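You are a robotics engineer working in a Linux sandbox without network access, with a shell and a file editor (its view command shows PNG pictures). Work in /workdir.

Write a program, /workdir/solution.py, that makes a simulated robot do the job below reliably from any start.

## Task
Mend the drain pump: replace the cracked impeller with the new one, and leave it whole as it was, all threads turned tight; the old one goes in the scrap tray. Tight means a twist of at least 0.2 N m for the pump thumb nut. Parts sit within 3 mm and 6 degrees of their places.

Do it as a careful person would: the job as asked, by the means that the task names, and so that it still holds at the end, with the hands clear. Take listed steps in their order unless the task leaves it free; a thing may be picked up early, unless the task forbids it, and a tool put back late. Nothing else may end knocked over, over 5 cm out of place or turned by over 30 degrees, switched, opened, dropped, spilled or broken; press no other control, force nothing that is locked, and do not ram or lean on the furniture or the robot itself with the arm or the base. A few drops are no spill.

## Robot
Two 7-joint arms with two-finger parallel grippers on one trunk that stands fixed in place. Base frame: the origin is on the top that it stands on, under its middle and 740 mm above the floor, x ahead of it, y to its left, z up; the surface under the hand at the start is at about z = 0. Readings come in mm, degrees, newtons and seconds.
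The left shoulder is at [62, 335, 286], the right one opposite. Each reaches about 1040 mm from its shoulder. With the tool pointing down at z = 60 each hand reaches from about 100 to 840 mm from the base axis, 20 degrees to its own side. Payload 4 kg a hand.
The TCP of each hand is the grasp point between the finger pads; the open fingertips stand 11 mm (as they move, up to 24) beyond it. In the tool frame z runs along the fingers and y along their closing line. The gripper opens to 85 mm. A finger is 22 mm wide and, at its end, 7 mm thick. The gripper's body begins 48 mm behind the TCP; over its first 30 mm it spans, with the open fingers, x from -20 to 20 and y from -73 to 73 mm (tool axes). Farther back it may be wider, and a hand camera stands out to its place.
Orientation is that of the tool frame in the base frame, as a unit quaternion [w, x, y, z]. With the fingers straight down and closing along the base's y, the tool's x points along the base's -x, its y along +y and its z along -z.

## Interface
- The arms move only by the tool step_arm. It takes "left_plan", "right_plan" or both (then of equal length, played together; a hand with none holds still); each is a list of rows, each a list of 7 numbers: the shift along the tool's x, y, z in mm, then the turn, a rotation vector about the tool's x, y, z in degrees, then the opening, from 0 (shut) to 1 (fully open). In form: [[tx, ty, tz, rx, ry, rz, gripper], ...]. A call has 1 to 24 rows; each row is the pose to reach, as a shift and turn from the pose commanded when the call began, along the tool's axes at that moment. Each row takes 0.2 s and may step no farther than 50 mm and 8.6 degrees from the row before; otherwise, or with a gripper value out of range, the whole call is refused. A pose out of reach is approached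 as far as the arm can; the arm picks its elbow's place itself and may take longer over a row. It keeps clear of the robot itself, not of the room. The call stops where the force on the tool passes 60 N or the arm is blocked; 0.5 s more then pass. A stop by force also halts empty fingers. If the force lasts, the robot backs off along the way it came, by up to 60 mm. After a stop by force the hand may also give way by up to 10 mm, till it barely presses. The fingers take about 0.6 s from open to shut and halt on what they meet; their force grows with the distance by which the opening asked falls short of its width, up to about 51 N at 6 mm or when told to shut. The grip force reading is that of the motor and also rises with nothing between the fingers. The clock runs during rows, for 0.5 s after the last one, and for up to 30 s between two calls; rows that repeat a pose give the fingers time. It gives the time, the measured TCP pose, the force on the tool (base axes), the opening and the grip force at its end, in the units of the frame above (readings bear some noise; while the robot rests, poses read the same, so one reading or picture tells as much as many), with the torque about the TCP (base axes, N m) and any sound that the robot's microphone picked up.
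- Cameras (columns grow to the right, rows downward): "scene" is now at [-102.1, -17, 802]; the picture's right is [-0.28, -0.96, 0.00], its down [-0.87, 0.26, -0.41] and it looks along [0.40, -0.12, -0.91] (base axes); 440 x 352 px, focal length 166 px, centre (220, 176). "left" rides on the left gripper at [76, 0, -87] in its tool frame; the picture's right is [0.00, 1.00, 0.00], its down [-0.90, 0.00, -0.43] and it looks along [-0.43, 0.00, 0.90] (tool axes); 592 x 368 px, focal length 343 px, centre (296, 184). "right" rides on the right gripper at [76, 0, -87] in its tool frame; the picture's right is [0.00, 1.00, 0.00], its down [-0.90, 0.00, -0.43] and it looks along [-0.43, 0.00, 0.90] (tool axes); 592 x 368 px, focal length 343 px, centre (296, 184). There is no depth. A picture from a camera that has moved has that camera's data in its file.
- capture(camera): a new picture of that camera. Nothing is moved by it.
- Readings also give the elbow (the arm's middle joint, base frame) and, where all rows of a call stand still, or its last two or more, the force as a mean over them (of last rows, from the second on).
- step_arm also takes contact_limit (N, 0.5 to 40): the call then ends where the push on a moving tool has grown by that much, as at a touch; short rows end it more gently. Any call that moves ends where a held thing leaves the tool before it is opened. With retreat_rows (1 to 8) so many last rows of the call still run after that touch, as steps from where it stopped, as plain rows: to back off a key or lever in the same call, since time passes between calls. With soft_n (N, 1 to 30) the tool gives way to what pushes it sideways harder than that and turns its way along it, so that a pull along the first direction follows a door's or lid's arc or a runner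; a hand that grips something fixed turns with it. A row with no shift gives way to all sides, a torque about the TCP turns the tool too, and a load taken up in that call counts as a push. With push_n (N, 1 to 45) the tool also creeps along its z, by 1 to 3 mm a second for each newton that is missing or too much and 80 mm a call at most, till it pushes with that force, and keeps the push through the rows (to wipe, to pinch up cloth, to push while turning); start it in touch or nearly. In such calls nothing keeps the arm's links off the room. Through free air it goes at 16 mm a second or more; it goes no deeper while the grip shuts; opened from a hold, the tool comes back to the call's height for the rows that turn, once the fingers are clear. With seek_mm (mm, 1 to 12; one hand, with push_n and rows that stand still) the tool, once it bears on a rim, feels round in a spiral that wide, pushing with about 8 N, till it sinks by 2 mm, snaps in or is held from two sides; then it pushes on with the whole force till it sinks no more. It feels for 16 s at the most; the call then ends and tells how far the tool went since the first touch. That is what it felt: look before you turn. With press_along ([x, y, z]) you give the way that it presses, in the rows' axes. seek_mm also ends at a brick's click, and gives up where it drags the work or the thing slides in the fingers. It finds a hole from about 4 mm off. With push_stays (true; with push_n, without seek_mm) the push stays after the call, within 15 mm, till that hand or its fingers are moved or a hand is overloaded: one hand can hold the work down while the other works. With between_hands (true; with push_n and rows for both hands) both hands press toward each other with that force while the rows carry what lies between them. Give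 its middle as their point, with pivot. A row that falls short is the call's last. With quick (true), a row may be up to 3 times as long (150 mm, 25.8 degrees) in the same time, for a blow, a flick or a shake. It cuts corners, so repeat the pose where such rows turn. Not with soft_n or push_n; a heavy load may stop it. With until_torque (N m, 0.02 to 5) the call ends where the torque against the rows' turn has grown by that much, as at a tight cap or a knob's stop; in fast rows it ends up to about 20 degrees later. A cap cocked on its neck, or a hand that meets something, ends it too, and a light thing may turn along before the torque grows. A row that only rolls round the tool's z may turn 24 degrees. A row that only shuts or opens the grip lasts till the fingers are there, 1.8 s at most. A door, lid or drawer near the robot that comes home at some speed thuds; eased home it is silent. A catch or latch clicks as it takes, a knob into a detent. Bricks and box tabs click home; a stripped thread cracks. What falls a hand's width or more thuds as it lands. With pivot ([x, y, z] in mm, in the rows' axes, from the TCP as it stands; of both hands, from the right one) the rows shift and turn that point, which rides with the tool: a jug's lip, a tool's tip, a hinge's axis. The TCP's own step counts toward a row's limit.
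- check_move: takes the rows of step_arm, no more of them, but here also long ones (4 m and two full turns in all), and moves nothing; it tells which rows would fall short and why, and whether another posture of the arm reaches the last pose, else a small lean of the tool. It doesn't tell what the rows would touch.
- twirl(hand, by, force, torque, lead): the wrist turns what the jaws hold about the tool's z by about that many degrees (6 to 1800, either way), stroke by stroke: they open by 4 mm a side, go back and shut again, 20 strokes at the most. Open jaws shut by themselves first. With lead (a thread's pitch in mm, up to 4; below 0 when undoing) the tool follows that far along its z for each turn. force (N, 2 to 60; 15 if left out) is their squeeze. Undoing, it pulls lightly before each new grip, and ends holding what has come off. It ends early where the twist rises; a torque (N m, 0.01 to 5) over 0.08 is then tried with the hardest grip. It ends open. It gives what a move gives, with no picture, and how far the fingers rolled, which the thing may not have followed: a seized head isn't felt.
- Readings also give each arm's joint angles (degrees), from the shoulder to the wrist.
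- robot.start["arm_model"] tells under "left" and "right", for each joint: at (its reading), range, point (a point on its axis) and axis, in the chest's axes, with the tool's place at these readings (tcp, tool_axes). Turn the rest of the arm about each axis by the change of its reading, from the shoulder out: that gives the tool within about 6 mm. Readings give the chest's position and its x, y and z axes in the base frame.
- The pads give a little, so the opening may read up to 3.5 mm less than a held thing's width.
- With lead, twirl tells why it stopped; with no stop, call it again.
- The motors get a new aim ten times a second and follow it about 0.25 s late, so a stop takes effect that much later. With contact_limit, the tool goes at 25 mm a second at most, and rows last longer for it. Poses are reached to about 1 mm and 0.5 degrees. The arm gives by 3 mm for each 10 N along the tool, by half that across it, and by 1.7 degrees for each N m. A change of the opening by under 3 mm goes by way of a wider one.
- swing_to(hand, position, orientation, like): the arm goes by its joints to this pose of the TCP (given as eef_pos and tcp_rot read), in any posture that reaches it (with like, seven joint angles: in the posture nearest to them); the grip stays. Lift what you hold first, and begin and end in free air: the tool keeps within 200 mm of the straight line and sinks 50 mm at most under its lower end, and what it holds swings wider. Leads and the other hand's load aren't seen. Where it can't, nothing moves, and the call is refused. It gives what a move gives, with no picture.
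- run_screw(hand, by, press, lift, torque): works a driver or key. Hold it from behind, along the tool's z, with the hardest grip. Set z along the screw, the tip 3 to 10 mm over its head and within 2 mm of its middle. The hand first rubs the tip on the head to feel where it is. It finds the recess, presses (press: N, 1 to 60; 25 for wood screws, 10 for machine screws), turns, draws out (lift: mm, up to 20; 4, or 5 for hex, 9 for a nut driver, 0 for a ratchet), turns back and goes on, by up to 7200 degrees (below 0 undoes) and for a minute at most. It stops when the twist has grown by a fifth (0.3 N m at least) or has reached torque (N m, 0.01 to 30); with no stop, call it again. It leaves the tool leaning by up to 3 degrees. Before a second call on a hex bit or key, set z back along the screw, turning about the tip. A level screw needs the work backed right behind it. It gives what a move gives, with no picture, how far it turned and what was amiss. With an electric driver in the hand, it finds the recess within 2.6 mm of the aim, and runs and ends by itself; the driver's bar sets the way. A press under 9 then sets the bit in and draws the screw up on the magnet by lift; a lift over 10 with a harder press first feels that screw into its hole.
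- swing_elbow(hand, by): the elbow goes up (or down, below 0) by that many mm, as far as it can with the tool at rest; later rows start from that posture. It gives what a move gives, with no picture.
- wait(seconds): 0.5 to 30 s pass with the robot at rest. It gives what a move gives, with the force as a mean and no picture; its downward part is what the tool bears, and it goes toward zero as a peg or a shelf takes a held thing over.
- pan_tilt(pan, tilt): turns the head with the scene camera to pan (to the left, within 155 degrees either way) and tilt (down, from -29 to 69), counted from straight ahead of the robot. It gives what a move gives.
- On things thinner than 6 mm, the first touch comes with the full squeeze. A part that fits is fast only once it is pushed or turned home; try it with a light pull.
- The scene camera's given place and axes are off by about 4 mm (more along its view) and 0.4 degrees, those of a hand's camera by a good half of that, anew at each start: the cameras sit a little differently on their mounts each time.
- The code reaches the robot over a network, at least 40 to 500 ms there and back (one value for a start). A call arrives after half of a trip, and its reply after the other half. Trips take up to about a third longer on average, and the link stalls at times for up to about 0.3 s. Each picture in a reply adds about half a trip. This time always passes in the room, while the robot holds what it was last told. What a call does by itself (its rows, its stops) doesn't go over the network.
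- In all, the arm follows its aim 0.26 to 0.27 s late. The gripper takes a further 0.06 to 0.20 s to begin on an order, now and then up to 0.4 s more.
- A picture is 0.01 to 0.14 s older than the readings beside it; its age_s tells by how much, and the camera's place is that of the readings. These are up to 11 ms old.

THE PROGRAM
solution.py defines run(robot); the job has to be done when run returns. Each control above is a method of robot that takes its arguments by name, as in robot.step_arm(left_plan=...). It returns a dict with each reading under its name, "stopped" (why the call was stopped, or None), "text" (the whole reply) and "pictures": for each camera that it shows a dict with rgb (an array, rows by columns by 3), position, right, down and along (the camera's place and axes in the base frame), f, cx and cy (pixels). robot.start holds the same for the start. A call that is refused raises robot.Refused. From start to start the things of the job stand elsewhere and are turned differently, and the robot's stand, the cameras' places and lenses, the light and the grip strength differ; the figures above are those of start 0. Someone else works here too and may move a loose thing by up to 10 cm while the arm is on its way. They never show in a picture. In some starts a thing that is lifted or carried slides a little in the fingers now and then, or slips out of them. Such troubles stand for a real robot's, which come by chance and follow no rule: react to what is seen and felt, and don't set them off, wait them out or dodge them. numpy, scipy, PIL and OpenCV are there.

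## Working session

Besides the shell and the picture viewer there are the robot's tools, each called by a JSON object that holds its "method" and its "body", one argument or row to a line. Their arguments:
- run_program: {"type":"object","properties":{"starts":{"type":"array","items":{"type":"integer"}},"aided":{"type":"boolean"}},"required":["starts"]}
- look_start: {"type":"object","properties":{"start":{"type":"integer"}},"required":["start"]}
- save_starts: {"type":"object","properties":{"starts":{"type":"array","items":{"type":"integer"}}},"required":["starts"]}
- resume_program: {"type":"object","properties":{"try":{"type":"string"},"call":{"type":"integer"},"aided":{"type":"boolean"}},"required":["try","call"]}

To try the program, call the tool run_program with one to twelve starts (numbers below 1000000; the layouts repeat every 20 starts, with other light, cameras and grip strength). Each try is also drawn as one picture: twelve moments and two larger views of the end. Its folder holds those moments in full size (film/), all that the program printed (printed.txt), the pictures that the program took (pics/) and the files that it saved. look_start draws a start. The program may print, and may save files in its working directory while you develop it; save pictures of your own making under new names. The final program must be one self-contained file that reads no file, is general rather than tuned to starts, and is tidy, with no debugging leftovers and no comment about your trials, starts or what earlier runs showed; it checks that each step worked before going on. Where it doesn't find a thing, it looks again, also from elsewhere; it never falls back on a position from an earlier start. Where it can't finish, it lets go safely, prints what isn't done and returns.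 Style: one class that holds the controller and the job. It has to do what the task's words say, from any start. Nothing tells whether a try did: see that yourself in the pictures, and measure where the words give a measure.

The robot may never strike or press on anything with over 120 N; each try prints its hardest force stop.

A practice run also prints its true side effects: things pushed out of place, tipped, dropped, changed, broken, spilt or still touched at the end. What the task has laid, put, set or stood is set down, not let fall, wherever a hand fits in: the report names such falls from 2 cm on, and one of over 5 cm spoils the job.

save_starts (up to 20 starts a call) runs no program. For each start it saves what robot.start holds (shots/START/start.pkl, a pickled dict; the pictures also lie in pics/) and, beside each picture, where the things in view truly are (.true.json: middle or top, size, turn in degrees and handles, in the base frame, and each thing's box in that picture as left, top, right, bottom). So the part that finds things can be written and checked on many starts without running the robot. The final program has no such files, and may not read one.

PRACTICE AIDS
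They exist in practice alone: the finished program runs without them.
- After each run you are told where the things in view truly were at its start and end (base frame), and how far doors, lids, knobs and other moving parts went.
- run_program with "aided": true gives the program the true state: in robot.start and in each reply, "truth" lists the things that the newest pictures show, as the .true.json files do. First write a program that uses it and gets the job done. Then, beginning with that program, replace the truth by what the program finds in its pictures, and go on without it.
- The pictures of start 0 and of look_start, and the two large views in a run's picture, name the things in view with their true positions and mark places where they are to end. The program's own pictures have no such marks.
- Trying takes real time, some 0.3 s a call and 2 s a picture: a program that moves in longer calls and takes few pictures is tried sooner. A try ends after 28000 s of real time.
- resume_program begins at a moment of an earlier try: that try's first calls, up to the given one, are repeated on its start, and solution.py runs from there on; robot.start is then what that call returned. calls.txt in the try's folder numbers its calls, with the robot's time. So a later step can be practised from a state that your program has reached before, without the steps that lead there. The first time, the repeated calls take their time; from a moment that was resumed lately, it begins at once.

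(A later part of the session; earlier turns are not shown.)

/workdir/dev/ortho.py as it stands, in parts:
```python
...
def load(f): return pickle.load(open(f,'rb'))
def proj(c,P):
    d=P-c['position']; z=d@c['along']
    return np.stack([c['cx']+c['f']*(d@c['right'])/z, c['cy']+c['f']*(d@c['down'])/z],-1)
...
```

View /workdir/pics/m1.png

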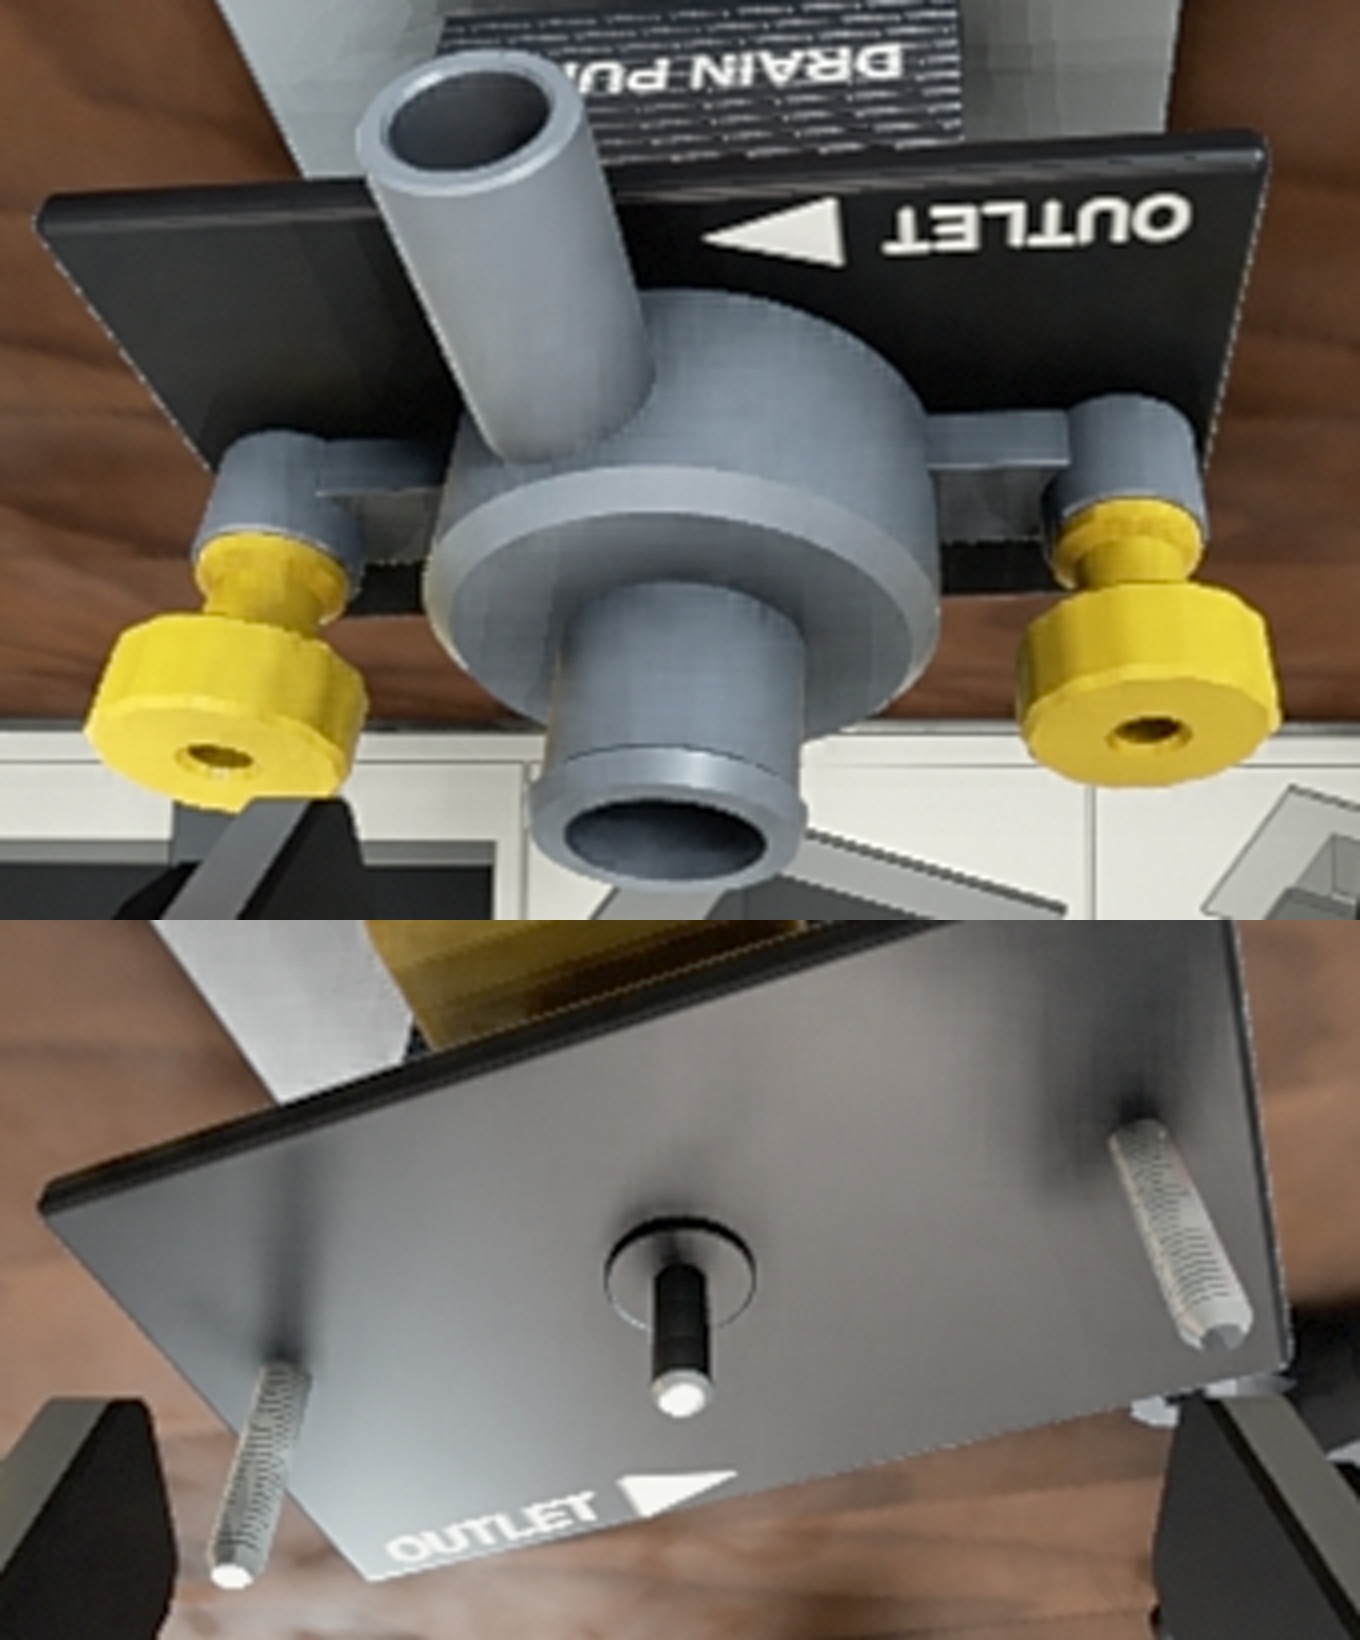

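```bash
cd /workdir; cat > dev/vis.py <<'EOF'
import math
import cv2
import numpy as np
from scipy.spatial.transform import Rotation


def frame(position=(0, 0, 0), yaw=0.0, turn=None):
    """A 4 x 4 pose from a position and a yaw in degrees or a rotation matrix."""
    pose = np.eye(4)
    pose[:3, :3] = Rotation.from_euler("z", yaw, degrees=True).as_matrix() if turn is None else turn
    pose[:3, 3] = position
    return pose


def twist(six):
    """The pose given by a shift in mm and a rotation vector in degrees."""
    return frame(six[:3], turn=Rotation.from_rotvec(six[3:], degrees=True).as_matrix())


def apply(pose, points):
    return np.asarray(points, float) @ pose[:3, :3].T + pose[:3, 3]


def yaw_of(pose):
    return math.degrees(math.atan2(pose[1, 0], pose[0, 0]))


def lathe(profile, bore=0.0, at=np.eye(4)):
    return {"at": at, "profile": np.array(profile, float), "bore": bore}


def block(low, high, at=np.eye(4)):
    return {"at": at, "low": np.array(low, float), "high": np.array(high, float)}


def decal(corners, at=np.eye(4)):
    return {"at": at, "corners": np.array(corners, float)}


def placed(shape, pose):
    return [dict(solid, at=pose @ solid["at"]) for solid in shape]


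def inside(shape, points, grow=0.0):
    hit = np.zeros(points.shape[:-1], bool)
    for solid in shape:
        p = apply(np.linalg.inv(solid["at"]), points)
        if "low" in solid:
            hit |= ((p > solid["low"] - grow) & (p < solid["high"] + grow)).all(-1)
        elif "profile" in solid:
            radii, heights = solid["profile"].T
            r, z = np.hypot(p[..., 0], p[..., 1]), p[..., 2]
            hit |= ((z > heights[0] - grow) & (z < heights[-1] + grow) & (r < np.interp(z, heights, radii) + grow)
                    & (r >= (solid["bore"] - grow if solid["bore"] else 0)))
    return hit


def solid_edges(solid, eye, spacing):
    runs = []

    def line(a, b):
        a, b = np.array(a, float), np.array(b, float)
        length = np.linalg.norm(b - a)
        count = int(length / spacing)
        if count >= 2:
            runs.append((a + np.outer((np.arange(count) + 0.5) / count, b - a), np.tile((b - a) / length, (count, 1))))

    def circle(r, z):
        a = np.linspace(0, 2 * np.pi, max(14, int(2 * np.pi * r / spacing)), endpoint=False)
        runs.append((np.stack([r * np.cos(a), r * np.sin(a), 0 * a + z], 1), np.stack([-np.sin(a), np.cos(a), 0 * a], 1)))

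    if "corners" in solid:
        for a, b in zip(solid["corners"], np.roll(solid["corners"], 1, 0)):
            line(a, b)
    elif "low" in solid:
        ends = np.stack([solid["low"], solid["high"]])
        for corner in np.ndindex(2, 2, 2):
            for axis in np.flatnonzero(np.array(corner) == 0):
                a = ends[corner, range(3)]
                line(a, np.where(np.arange(3) == axis, solid["high"], a))
    else:
        profile = solid["profile"]
        for r, z in profile:
            circle(r, z)
        if solid["bore"]:
            circle(solid["bore"], profile[0, 1])
            circle(solid["bore"], profile[-1, 1])
        away, bearing = math.hypot(eye[0], eye[1]), math.atan2(eye[1], eye[0])
        for (r, z), (r2, z2) in zip(profile, profile[1:]):
            if r == r2 and away > 1.5 * r:
                for a in bearing + np.array([-1, 1]) * math.acos(r / away):
                    line((r * math.cos(a), r * math.sin(a), z), (r * math.cos(a), r * math.sin(a), z2))
    return runs


def visible_edges(shape, eye, blockers=(), spacing=2.0):
    points, tangents, ids = [], [], []
    for k, solid in enumerate(shape):
        for j, (p, t) in enumerate(solid_edges(solid, apply(np.linalg.inv(solid["at"]), eye), spacing)):
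            points.append(apply(solid["at"], p))
            tangents.append(t @ solid["at"][:3, :3].T)
            ids.append(np.full(len(p), k * 100 + j))
    points, tangents, ids = np.concatenate(points), np.concatenate(tangents), np.concatenate(ids)
    rays = eye - points
    rays /= np.linalg.norm(rays, axis=1, keepdims=True)
    steps = np.concatenate([np.arange(0.6, 6, 0.8), np.arange(6, 110, 2.0)])
    seen = ~inside(list(shape) + list(blockers), points[:, None] + rays[:, None] * steps[:, None], -0.1).any(1)
    return points[seen], tangents[seen], ids[seen]


def pixels(view, points):
    p = apply(np.linalg.inv(view["pose"]), points)
    return view["centre"] + view["f"] * p[..., :2] / np.maximum(p[..., 2:], 1.0)


def sample(image, uv):
    uv = uv.astype(np.float32)
    return cv2.remap(image, uv[..., 0], uv[..., 1], cv2.INTER_LINEAR, borderMode=cv2.BORDER_REPLICATE)


def make_view(pic):
    axes = Rotation.from_matrix(np.stack([pic["right"], pic["down"], pic["along"]], 1)).as_matrix()
    rgb = np.asarray(pic["rgb"])
    return {"rgb": rgb, "pose": frame(pic["position"], turn=axes), "f": pic["f"],
            "centre": np.array([pic["cx"], pic["cy"]]) - 0.5,
            "tone": cv2.GaussianBlur(np.sqrt(rgb.astype(np.float32) + 8) * 16, (0, 0), 0.6)}


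def edge_matches(view, points, tangents, reach):
    uv = pixels(view, points)
    along = pixels(view, points + 0.2 * tangents) - uv
    along /= np.linalg.norm(along, axis=1, keepdims=True) + 1e-9
    normal = along[:, ::-1] * [1, -1]
    offsets = np.arange(-reach - 1, reach + 1.01, 0.5)
    probe = uv[:, None] + normal[:, None] * offsets[:, None]
    profile = sum(sample(view["tone"], probe + k * along[:, None]) for k in (-1.0, 0.0, 1.0)) / 3
    slope = np.linalg.norm(profile[:, 2:] - profile[:, :-2], axis=2) / math.sqrt(3)
    left, mid, right = slope[:, :-2], slope[:, 1:-1], slope[:, 2:]
    offsets = offsets[2:-2]
    merit = np.where((mid >= left) & (mid > right), np.sqrt(mid) * np.exp(-(offsets / reach) ** 2), 0)
    rows, best = np.arange(len(uv)), merit.argmax(1)
    l, m, r = left[rows, best], mid[rows, best], right[rows, best]
    shift = offsets[best] + 0.25 * np.clip((l - r) / np.minimum(l - 2 * m + r, -1e-6), -1, 1)
    height, width = view["tone"].shape[:2]
    framed = ((uv > 3) & (uv < [width - 4, height - 4])).all(1)
    weight = np.clip((m - 2.0) / 10.0, 0, 1) * (merit[rows, best] > 0) * framed
    return uv + normal * shift[:, None], normal, weight
EOF
cat > dev/models.py <<'EOF'
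from vis import *
D0 = dict(base_x=60., base_y=45., base_z=3., top_x=58., top_y=35., top_lo=52., ring=8., shaft=76., 
  t0x=1., t0y=-28., t1x=-12., t1y=-24.5, t2y=-31.5,
  body=26., bodyz=22., body2=23., topz=25., tube=12., beadz=44., bead=13.2, lip=12., inlet=9., ear=9., hole=3.4, arm=7., armz=8., outx=11., outz=13., outr=8., outl=57., outb=6.,
  foot=8., footz=2., neck=5.5, neckz=4., headz=14., head=12.7, head2=12., nbore=3.0,
  disc=20., discz=2.5, hub=7., ibore=3.3, vane=1.25, vanez=18.)
def build(d):
    g = type('g', (), d)
    MOTOR = [block((-g.base_x, -g.base_y, 0), (g.base_x, g.base_y, g.base_z)), block((-g.top_x, -g.top_y, g.top_lo), (g.top_x, g.top_y, 58)),
      lathe([(g.ring, 58), (g.ring, 60)]), lathe([(3, 60), (3, g.shaft)]),
      *[lathe([(3, 58), (3, 82), (1.8, 84)], at=frame((x, 0, 0))) for x in (-48, 48)],
      decal([(g.t0x, g.t0y, 58), (g.t1x, g.t1y, 58), (g.t1x, g.t2y, 58)])]
    COVER = [lathe([(g.body, 0), (g.body, g.bodyz), (g.body2, g.topz)]),
      lathe([(g.tube, g.topz), (g.tube, g.beadz), (g.bead, g.beadz+.01), (g.lip, 48)], g.inlet),
      *[lathe([(g.ear, 0), (g.ear, 14)], g.hole, frame((x, 0, 0))) for x in (-48, 48)],
      block((24, -g.arm, 0), (42, g.arm, g.armz)), block((-42, -g.arm, 0), (-24, g.arm, g.armz)),
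      lathe([(g.outr, 15), (g.outr, g.outl)], g.outb, twist([g.outx, 0, g.outz, 90, 0, 0]))]
    NUT = [lathe([(g.foot, 0), (g.foot, g.footz), (g.neck, g.neckz), (g.neck, g.headz), (g.head, g.headz+.01), (g.head, 23.), (g.head2, 24)], g.nbore)]
    IMP = [lathe([(g.disc, 0), (g.disc, g.discz)]), lathe([(g.hub, g.discz), (g.hub, 18)], g.ibore),
      *[block((g.hub-.5, -g.vane, g.discz), (20, g.vane, g.vanez), frame(yaw=a)) for a in (0, 90, 180, 270)]]
    return MOTOR, COVER, NUT, IMP
def draw(view, pts, box=None, s=3, g=1.3, col=None):
    im = (255*(view['rgb'][:, :, ::-1]/255.)**(1/g)).astype(np.uint8)
    uv = pixels(view, pts)
    if box is None:
        lo = np.maximum(uv.min(0)-8, 0).astype(int); hi = np.minimum(uv.max(0)+8, im.shape[1::-1]).astype(int)
    else: lo, hi = np.array(box[:2]), np.array(box[2:])
    im = cv2.resize(im[lo[1]:hi[1], lo[0]:hi[0]], None, fx=s, fy=s, interpolation=cv2.INTER_CUBIC)
    for i, q in enumerate((uv-lo+0.5)*s-0.5):
        cv2.circle(im, tuple(int(round(v)) for v in q), 1, (0, 0, 255) if col is None else col[i], -1)
    return im
def tile(ims, cols):
    h = max(i.shape[0] for i in ims); w = max(i.shape[1] for i in ims)
    M = np.zeros((h*((len(ims)+cols-1)//cols), w*cols, 3), np.uint8)
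    for k, i in enumerate(ims): M[(k//cols)*h:(k//cols)*h+i.shape[0], (k%cols)*w:(k%cols)*w+i.shape[1]] = i
    return M
EOF
cat > dev/fitdims.py <<'EOF'
import sys,pickle; sys.path.insert(0,'dev')
from models import *
np.set_printoptions(precision=2,suppress=True,linewidth=200)
def V(f): return make_view(pickle.load(open('runs/'+f+'.pkl','rb'))['pic'])
# groups: (state, initial pose, files)
G=[('full',[253,8,-86],['003_start0/pump_a','003_start0/pump_b','003_start0/pump_c','003_start0/pump_y-45','003_start0/pump_y-90','003_start0/pump_y-135','004_start0/side_a','004_start0/pump_y90','004_start0/pump_y180']),
   ('bare',[255,6,-79.5],['009_start0/shaft_'+c for c in 'abcde']),
   ('old',[255,6,-79.5],['008_start0/bare_a','008_start0/bare_b']),
   ('cover',[255,6,-79.5],['008_start0/cover_over']),
   ('imp',[291,319,57],['004_start0/imp_'+c for c in 'abcd'])]
views=[[V(f) for f in g[2]] for g in G]
def shape(state,d):
    M,C,N,I=build(d)
    c=placed(C,frame((0,0,58)))
    return {'full':M+c+placed(N,frame((48,0,72)))+placed(N,frame((-48,0,72))),'bare':M,'old':M+placed(I,frame((0,0,60))),'cover':M+c,'imp':I}[state]
if __name__=='__main__':
    d=dict(D0)
    ims=[]
    for gi,vi in [(0,2),(0,6),(1,1),(3,0),(4,0),(1,2)]:
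        g=G[gi]; v=views[gi][vi]; T=frame((*g[1][:2],0),g[1][2])
        p,t,_=visible_edges(placed(shape(g[0],d),T),v['pose'][:3,3])
        ims.append(draw(v,p,s=2.6 if gi<4 else 5))
    cv2.imwrite('pics/m1.png',tile(ims,2))
EOF
python3 dev/fitdims.py
```

```text
(no output)
```

View /workdir/pics/m1.png

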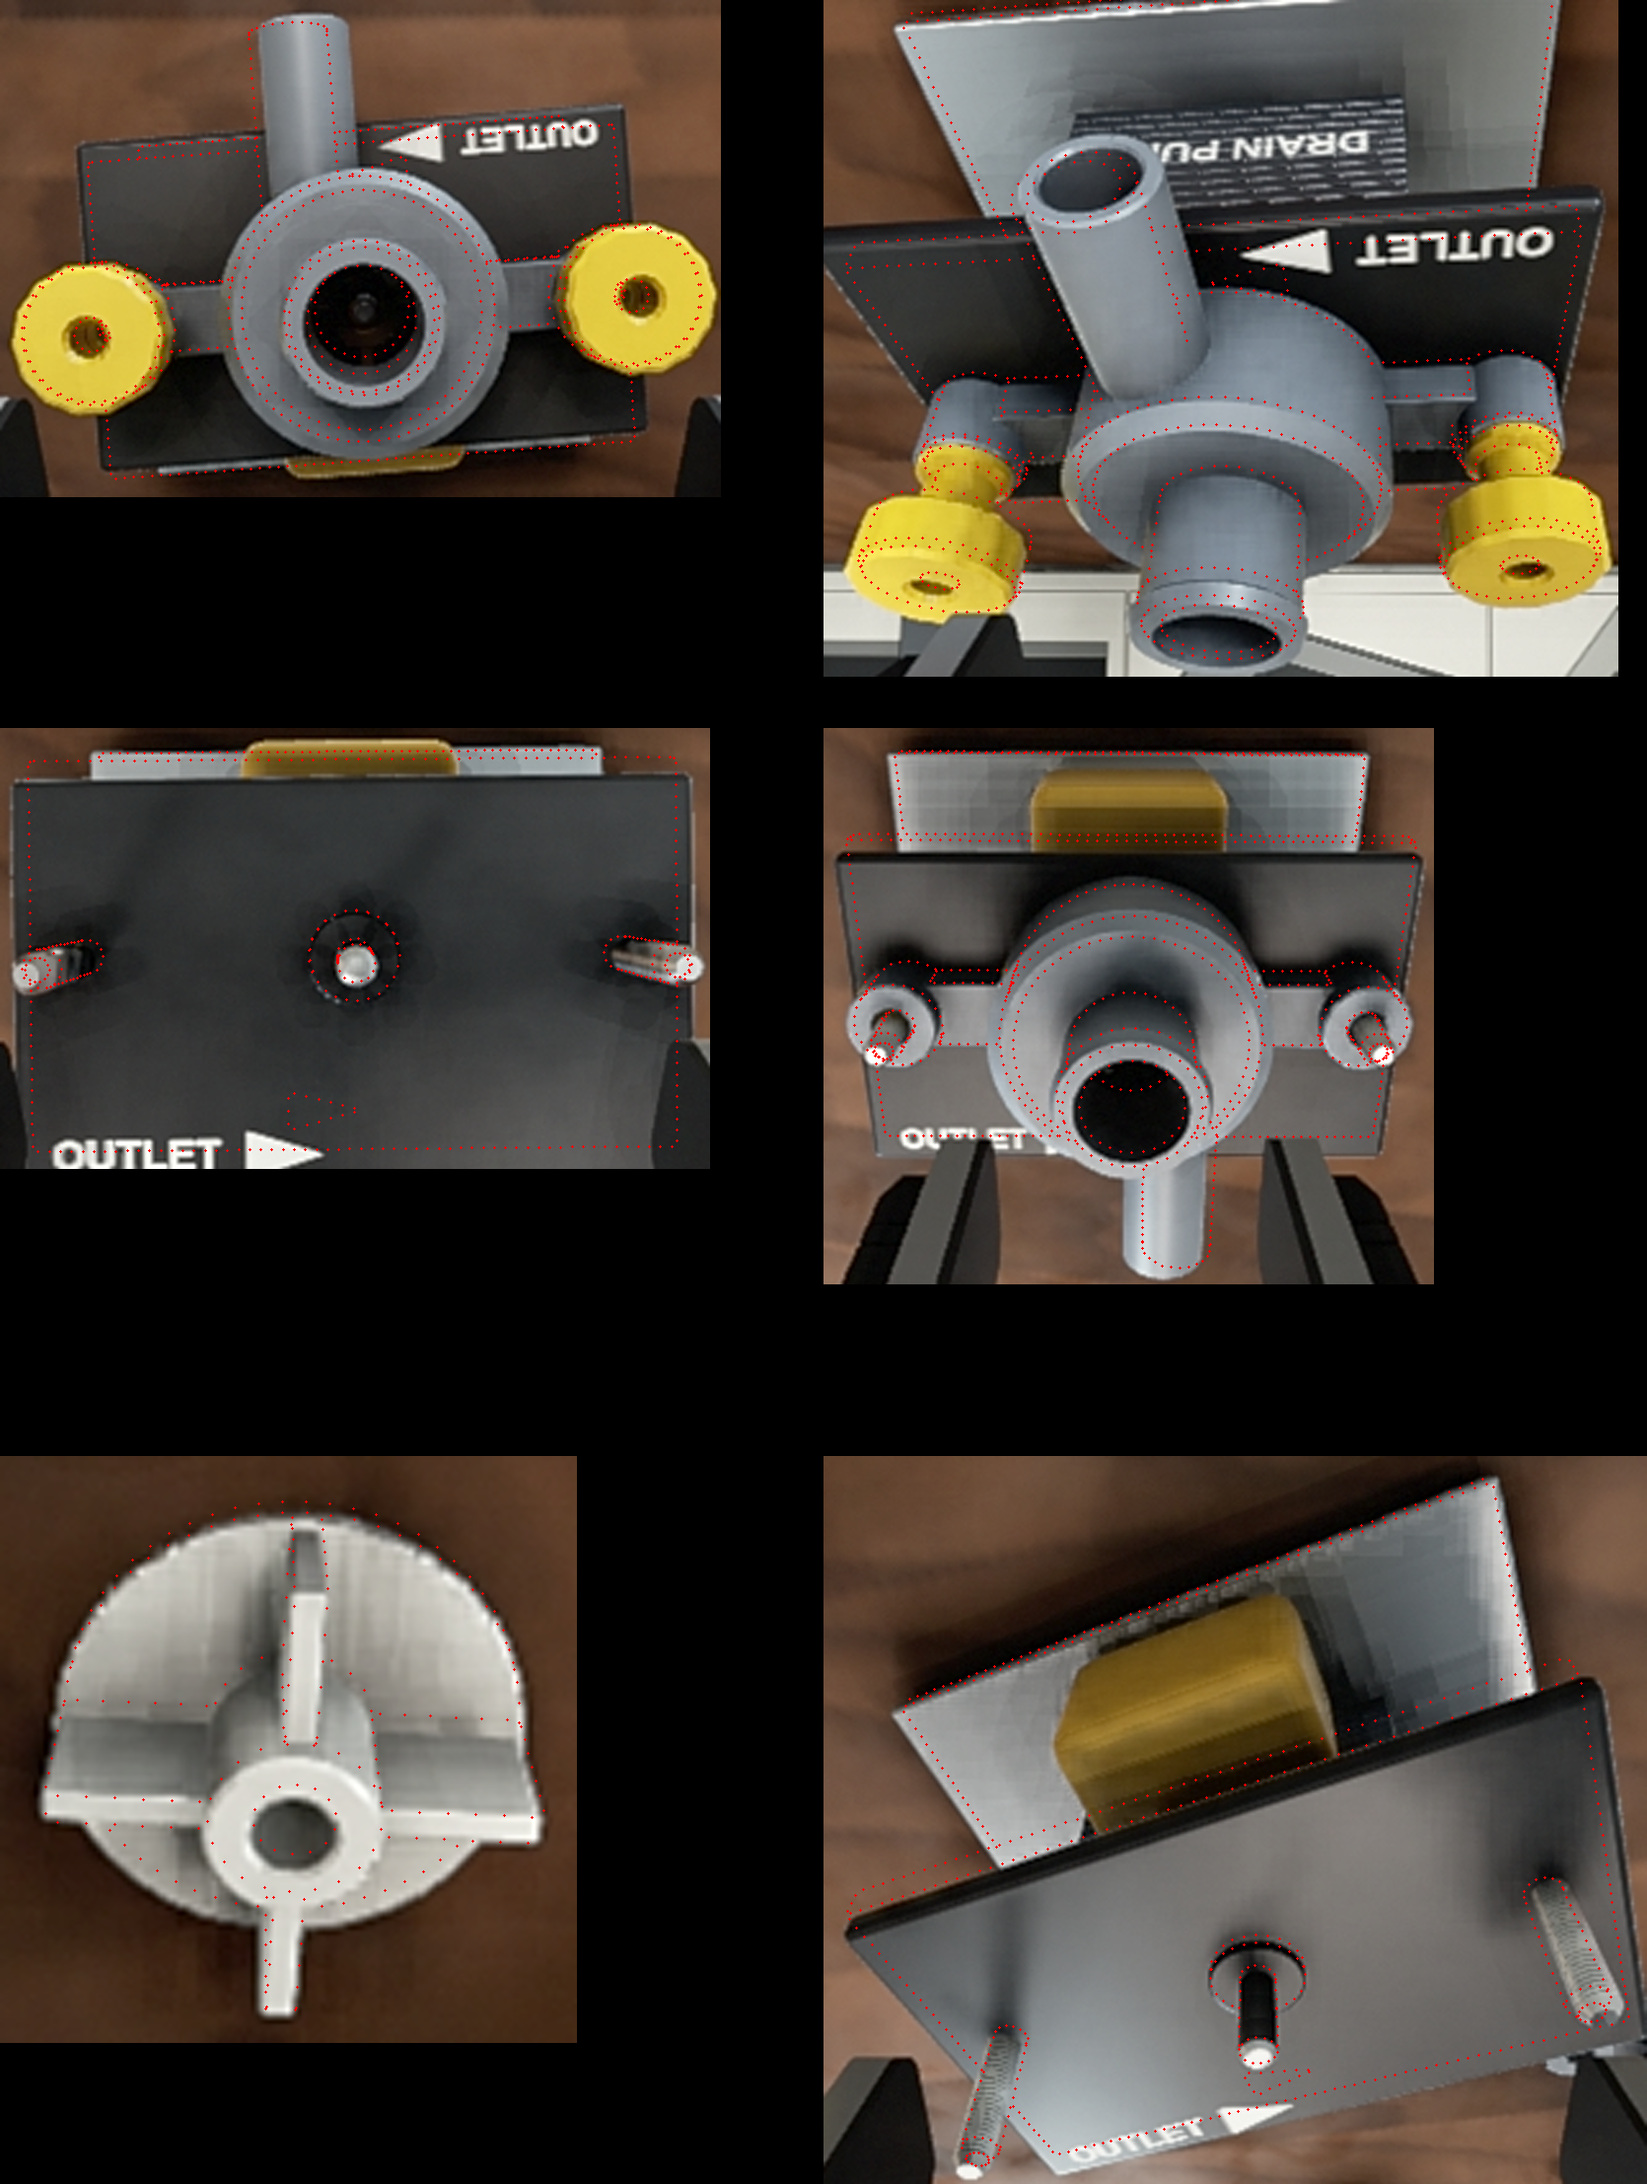

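```bash
cd /workdir; python3 - <<'EOF'
s=open('dev/models.py').read()
s=s.replace("top_x=58., top_y=35.,","top_x=59.9, top_y=32., top_ny=40.,").replace("block((-g.top_x, -g.top_y, g.top_lo)","block((-g.top_x, -g.top_ny, g.top_lo)")
s=s.replace("t0x=1., t0y=-28., t1x=-12., t1y=-24.5, t2y=-31.5","t0x=-5.5, t0y=-35., t1x=-19.5, t1y=-30.8, t2y=-39.2, studr=1.8, studz=82.,")
s=s.replace("(3, 82), (1.8, 84)","(3, g.studz), (g.studr, 84)").replace("studz=82.,,","studz=82.,")
s=s.replace("body=26., bodyz=22., body2=23.","body=27., bodyz=22., body2=24.").replace("outx=11.","outx=8.5").replace("outr=8.,","outr=9.,").replace("outl=57.","outl=58.")
open('dev/models.py','w').write(s)
EOF
cat > dev/fitdims2.py <<'EOF'
import sys; sys.path.insert(0,'dev')
from fitdims import *
import json
def allpts(shape,eye):
    P=[];T=[]
    for solid in shape:
        for p,t in solid_edges(solid,apply(np.linalg.inv(solid['at']),eye),2.0137):
            P.append(apply(solid['at'],p));T.append(t@solid['at'][:3,:3].T)
    return np.concatenate(P),np.concatenate(T)
keys=[k for k in D0 if k not in('vanez',)]
x=np.concatenate([[D0[k] for k in keys],np.zeros(6)]+[g[1] for g in G]).astype(float); x0=x.copy(); nk=len(keys)
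prior=np.concatenate([np.full(nk,2.0),[2.5]*3,[.25]*3,np.full(3*len(G),5.)])
def unpack(x,gi): return dict(D0,**dict(zip(keys,x[:nk]))),twist(x[nk:nk+6]),frame((*x[nk+6+3*gi:nk+8+3*gi],0),x[nk+8+3*gi])
for it,reach in enumerate([7,6,5,4,3,3,2.5,2.5,2,2]):
    A=[];b=[];stats=[]
    for gi,g in enumerate(G):
        d,M,T=unpack(x,gi); sh=placed(shape(g[0],d),T)
        cols=list(range(nk+6))+[nk+6+3*gi+j for j in range(3)]
        pert=[]
        for j in cols:
            y=x.copy(); y[j]+=1e-4; d2,M2,T2=unpack(y,gi); pert.append((placed(shape(g[0],d2),T2),M2))
        for v0 in views[gi]:
            v=dict(v0,pose=v0['pose']@M); eye=v['pose'][:3,3]
            P,Tn=allpts(sh,eye); rays=eye-P; rays/=np.linalg.norm(rays,axis=1,keepdims=True)
            steps=np.concatenate([np.arange(0.6,6,0.8),np.arange(6,110,2.0)])
            vis=~inside(sh,P[:,None]+rays[:,None]*steps[:,None],-0.1).any(1)
            q,n,w=edge_matches(v,P[vis],Tn[vis],reach); uv=pixels(v,P[vis]); r=((q-uv)*n).sum(1)
            w=w/(1+(r/(reach*0.25))**2)
            J=np.zeros((len(r),len(x)))
            for j,(sh2,M2) in zip(cols,pert):
                P2,_=allpts(sh2,eye)
                if len(P2)!=len(P): continue
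                J[:,j]=((pixels(dict(v0,pose=v0['pose']@M2),P2[vis])-uv)*n).sum(1)/1e-4
            A.append(J*np.sqrt(w)[:,None]); b.append(r*np.sqrt(w)); stats.append(np.sqrt((w*r*r).sum()/w.sum()))
    A=np.vstack(A+[np.diag(1/prior)]); b=np.concatenate(b+[(x0-x)/prior])
    x+=np.linalg.lstsq(A,b,rcond=None)[0]
    print(it,np.mean(stats),x[nk:])
print(np.array(stats))
d={k:round(float(v),2) for k,v in zip(keys,x[:nk])}; print(d)
json.dump(dict(d=d,x=list(x[nk:])),open('dev/dims.json','w'))
ims=[]
for gi,vi in [(0,6),(0,1),(1,2),(4,0)]:
    d,M,T=unpack(x,gi); v=dict(views[gi][vi],pose=views[gi][vi]['pose']@M)
    p,t,_=visible_edges(placed(shape(G[gi][0],d),T),v['pose'][:3,3]); ims.append(draw(v,p,s=2.6 if gi<4 else 5))
cv2.imwrite('pics/m1.png',tile(ims,2))
EOF
time python3 dev/fitdims2.py
```

```text
0 1.4604283108129796 [  0.88   0.36   1.94   0.17  -0.28   0.37 253.17   8.17 -86.38 254.93   6.05 -79.8  254.99   6.1  -79.75 255.09   6.1  -79.88 291.29 319.25  56.3 ]
1 1.0053543695320517 [  0.84   0.32   3.2    0.19  -0.27   0.42 253.28   8.28 -86.42 254.92   6.05 -79.75 255.02   6.18 -79.7  255.04   6.18 -79.88 291.39 319.31  56.19]
2 0.754435882360134 [  0.66   0.25   3.66   0.19  -0.21   0.4  253.34   8.32 -86.39 254.92   6.05 -79.66 255.02   6.2  -79.63 254.99   6.19 -79.83 291.43 319.29  56.25]
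3 0.6222981939569611 [  0.56   0.26   3.82   0.2   -0.17   0.39 253.36   8.33 -86.37 254.92   6.05 -79.62 255.02   6.21 -79.6  254.97   6.2  -79.81 291.46 319.27  56.27]
4 0.5119575246938117 [  0.51   0.29   3.84   0.22  -0.16   0.38 253.37   8.33 -86.35 254.92   6.06 -79.6  255.01   6.21 -79.59 254.94   6.2  -79.81 291.47 319.27  56.29]
5 0.5044012047742357 [  0.49   0.31   3.85   0.22  -0.15   0.38 253.37   8.34 -86.35 254.93   6.06 -79.59 255.01   6.21 -79.57 254.92   6.2  -79.81 291.48 319.26  56.29]
6 0.45645390286920107 [  0.48   0.32   3.85   0.23  -0.15   0.38 253.38   8.34 -86.34 254.93   6.06 -79.59 255.01   6.21 -79.57 254.9    6.2  -79.81 291.48 319.25  56.3 ]
7 0.4542634976011354 [  0.47   0.33   3.85   0.23  -0.15   0.38 253.38   8.34 -86.34 254.94   6.07 -79.6  255.01   6.21 -79.57 254.89   6.2  -79.8  291.48 319.25  56.3 ]
8 0.40414706890347946 [  0.46   0.35   3.83   0.24  -0.14   0.38 253.38   8.34 -86.34 254.94   6.07 -79.6  255.02   6.21 -79.58 254.88   6.2  -79.79 291.48 319.25  56.31]
9 0.4021303223496203 [  0.46   0.36   3.82   0.24  -0.14   0.38 253.38   8.34 -86.34 254.95   6.08 -79.6  255.02   6.22 -79.58 254.87   6.2  -79.78 291.48 319.25  56.31]
[0.46 0.39 0.32 0.44 0.38 0.39 0.43 0.41 0.4  0.47 0.33 0.42 0.44 0.44 0.54 0.37 0.43 0.39 0.3  0.39 0.33]
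{'base_x': 59.7, 'base_y': 44.99, 'base_z': 5.55, 'top_x': 59.3, 'top_y': 31.41, 'top_ny': 39.51, 'top_lo': 53.66, 'ring': 7.4, 'shaft': 75.34, 't0x': -5.14, 't0y': -34.22, 't1x': -19.42, 't1y': -29.86, 't2y': -38.76, 'studr': 1.85, 'studz': 79.99, 'body': 27.56, 'bodyz': 23.82, 'body2': 24.46, 'topz': 26.76, 'tube': 13.03, 'beadz': 43.13, 'bead': 13.21, 'lip': 9.78, 'inlet': 9.76, 'ear': 9.04, 'hole': 3.9, 'arm': 6.84, 'armz': 8.86, 'outx': 7.97, 'outz': 12.84, 'outr': 9.09, 'outl': 57.8, 'outb': 6.31, 'foot': 7.86, 'footz': 0.62, 'neck': 5.93, 'neckz': 4.37, 'headz': 14.79, 'head': 12.93, 'head2': 12.89, 'nbore': 3.13, 'disc': 20.07, 'discz': 3.14, 'hub': 6.99, 'ibore': 3.26, 'vane': 1.25}
real	0m35.499s
user	0m36.212s
sys	0m0.592s
```

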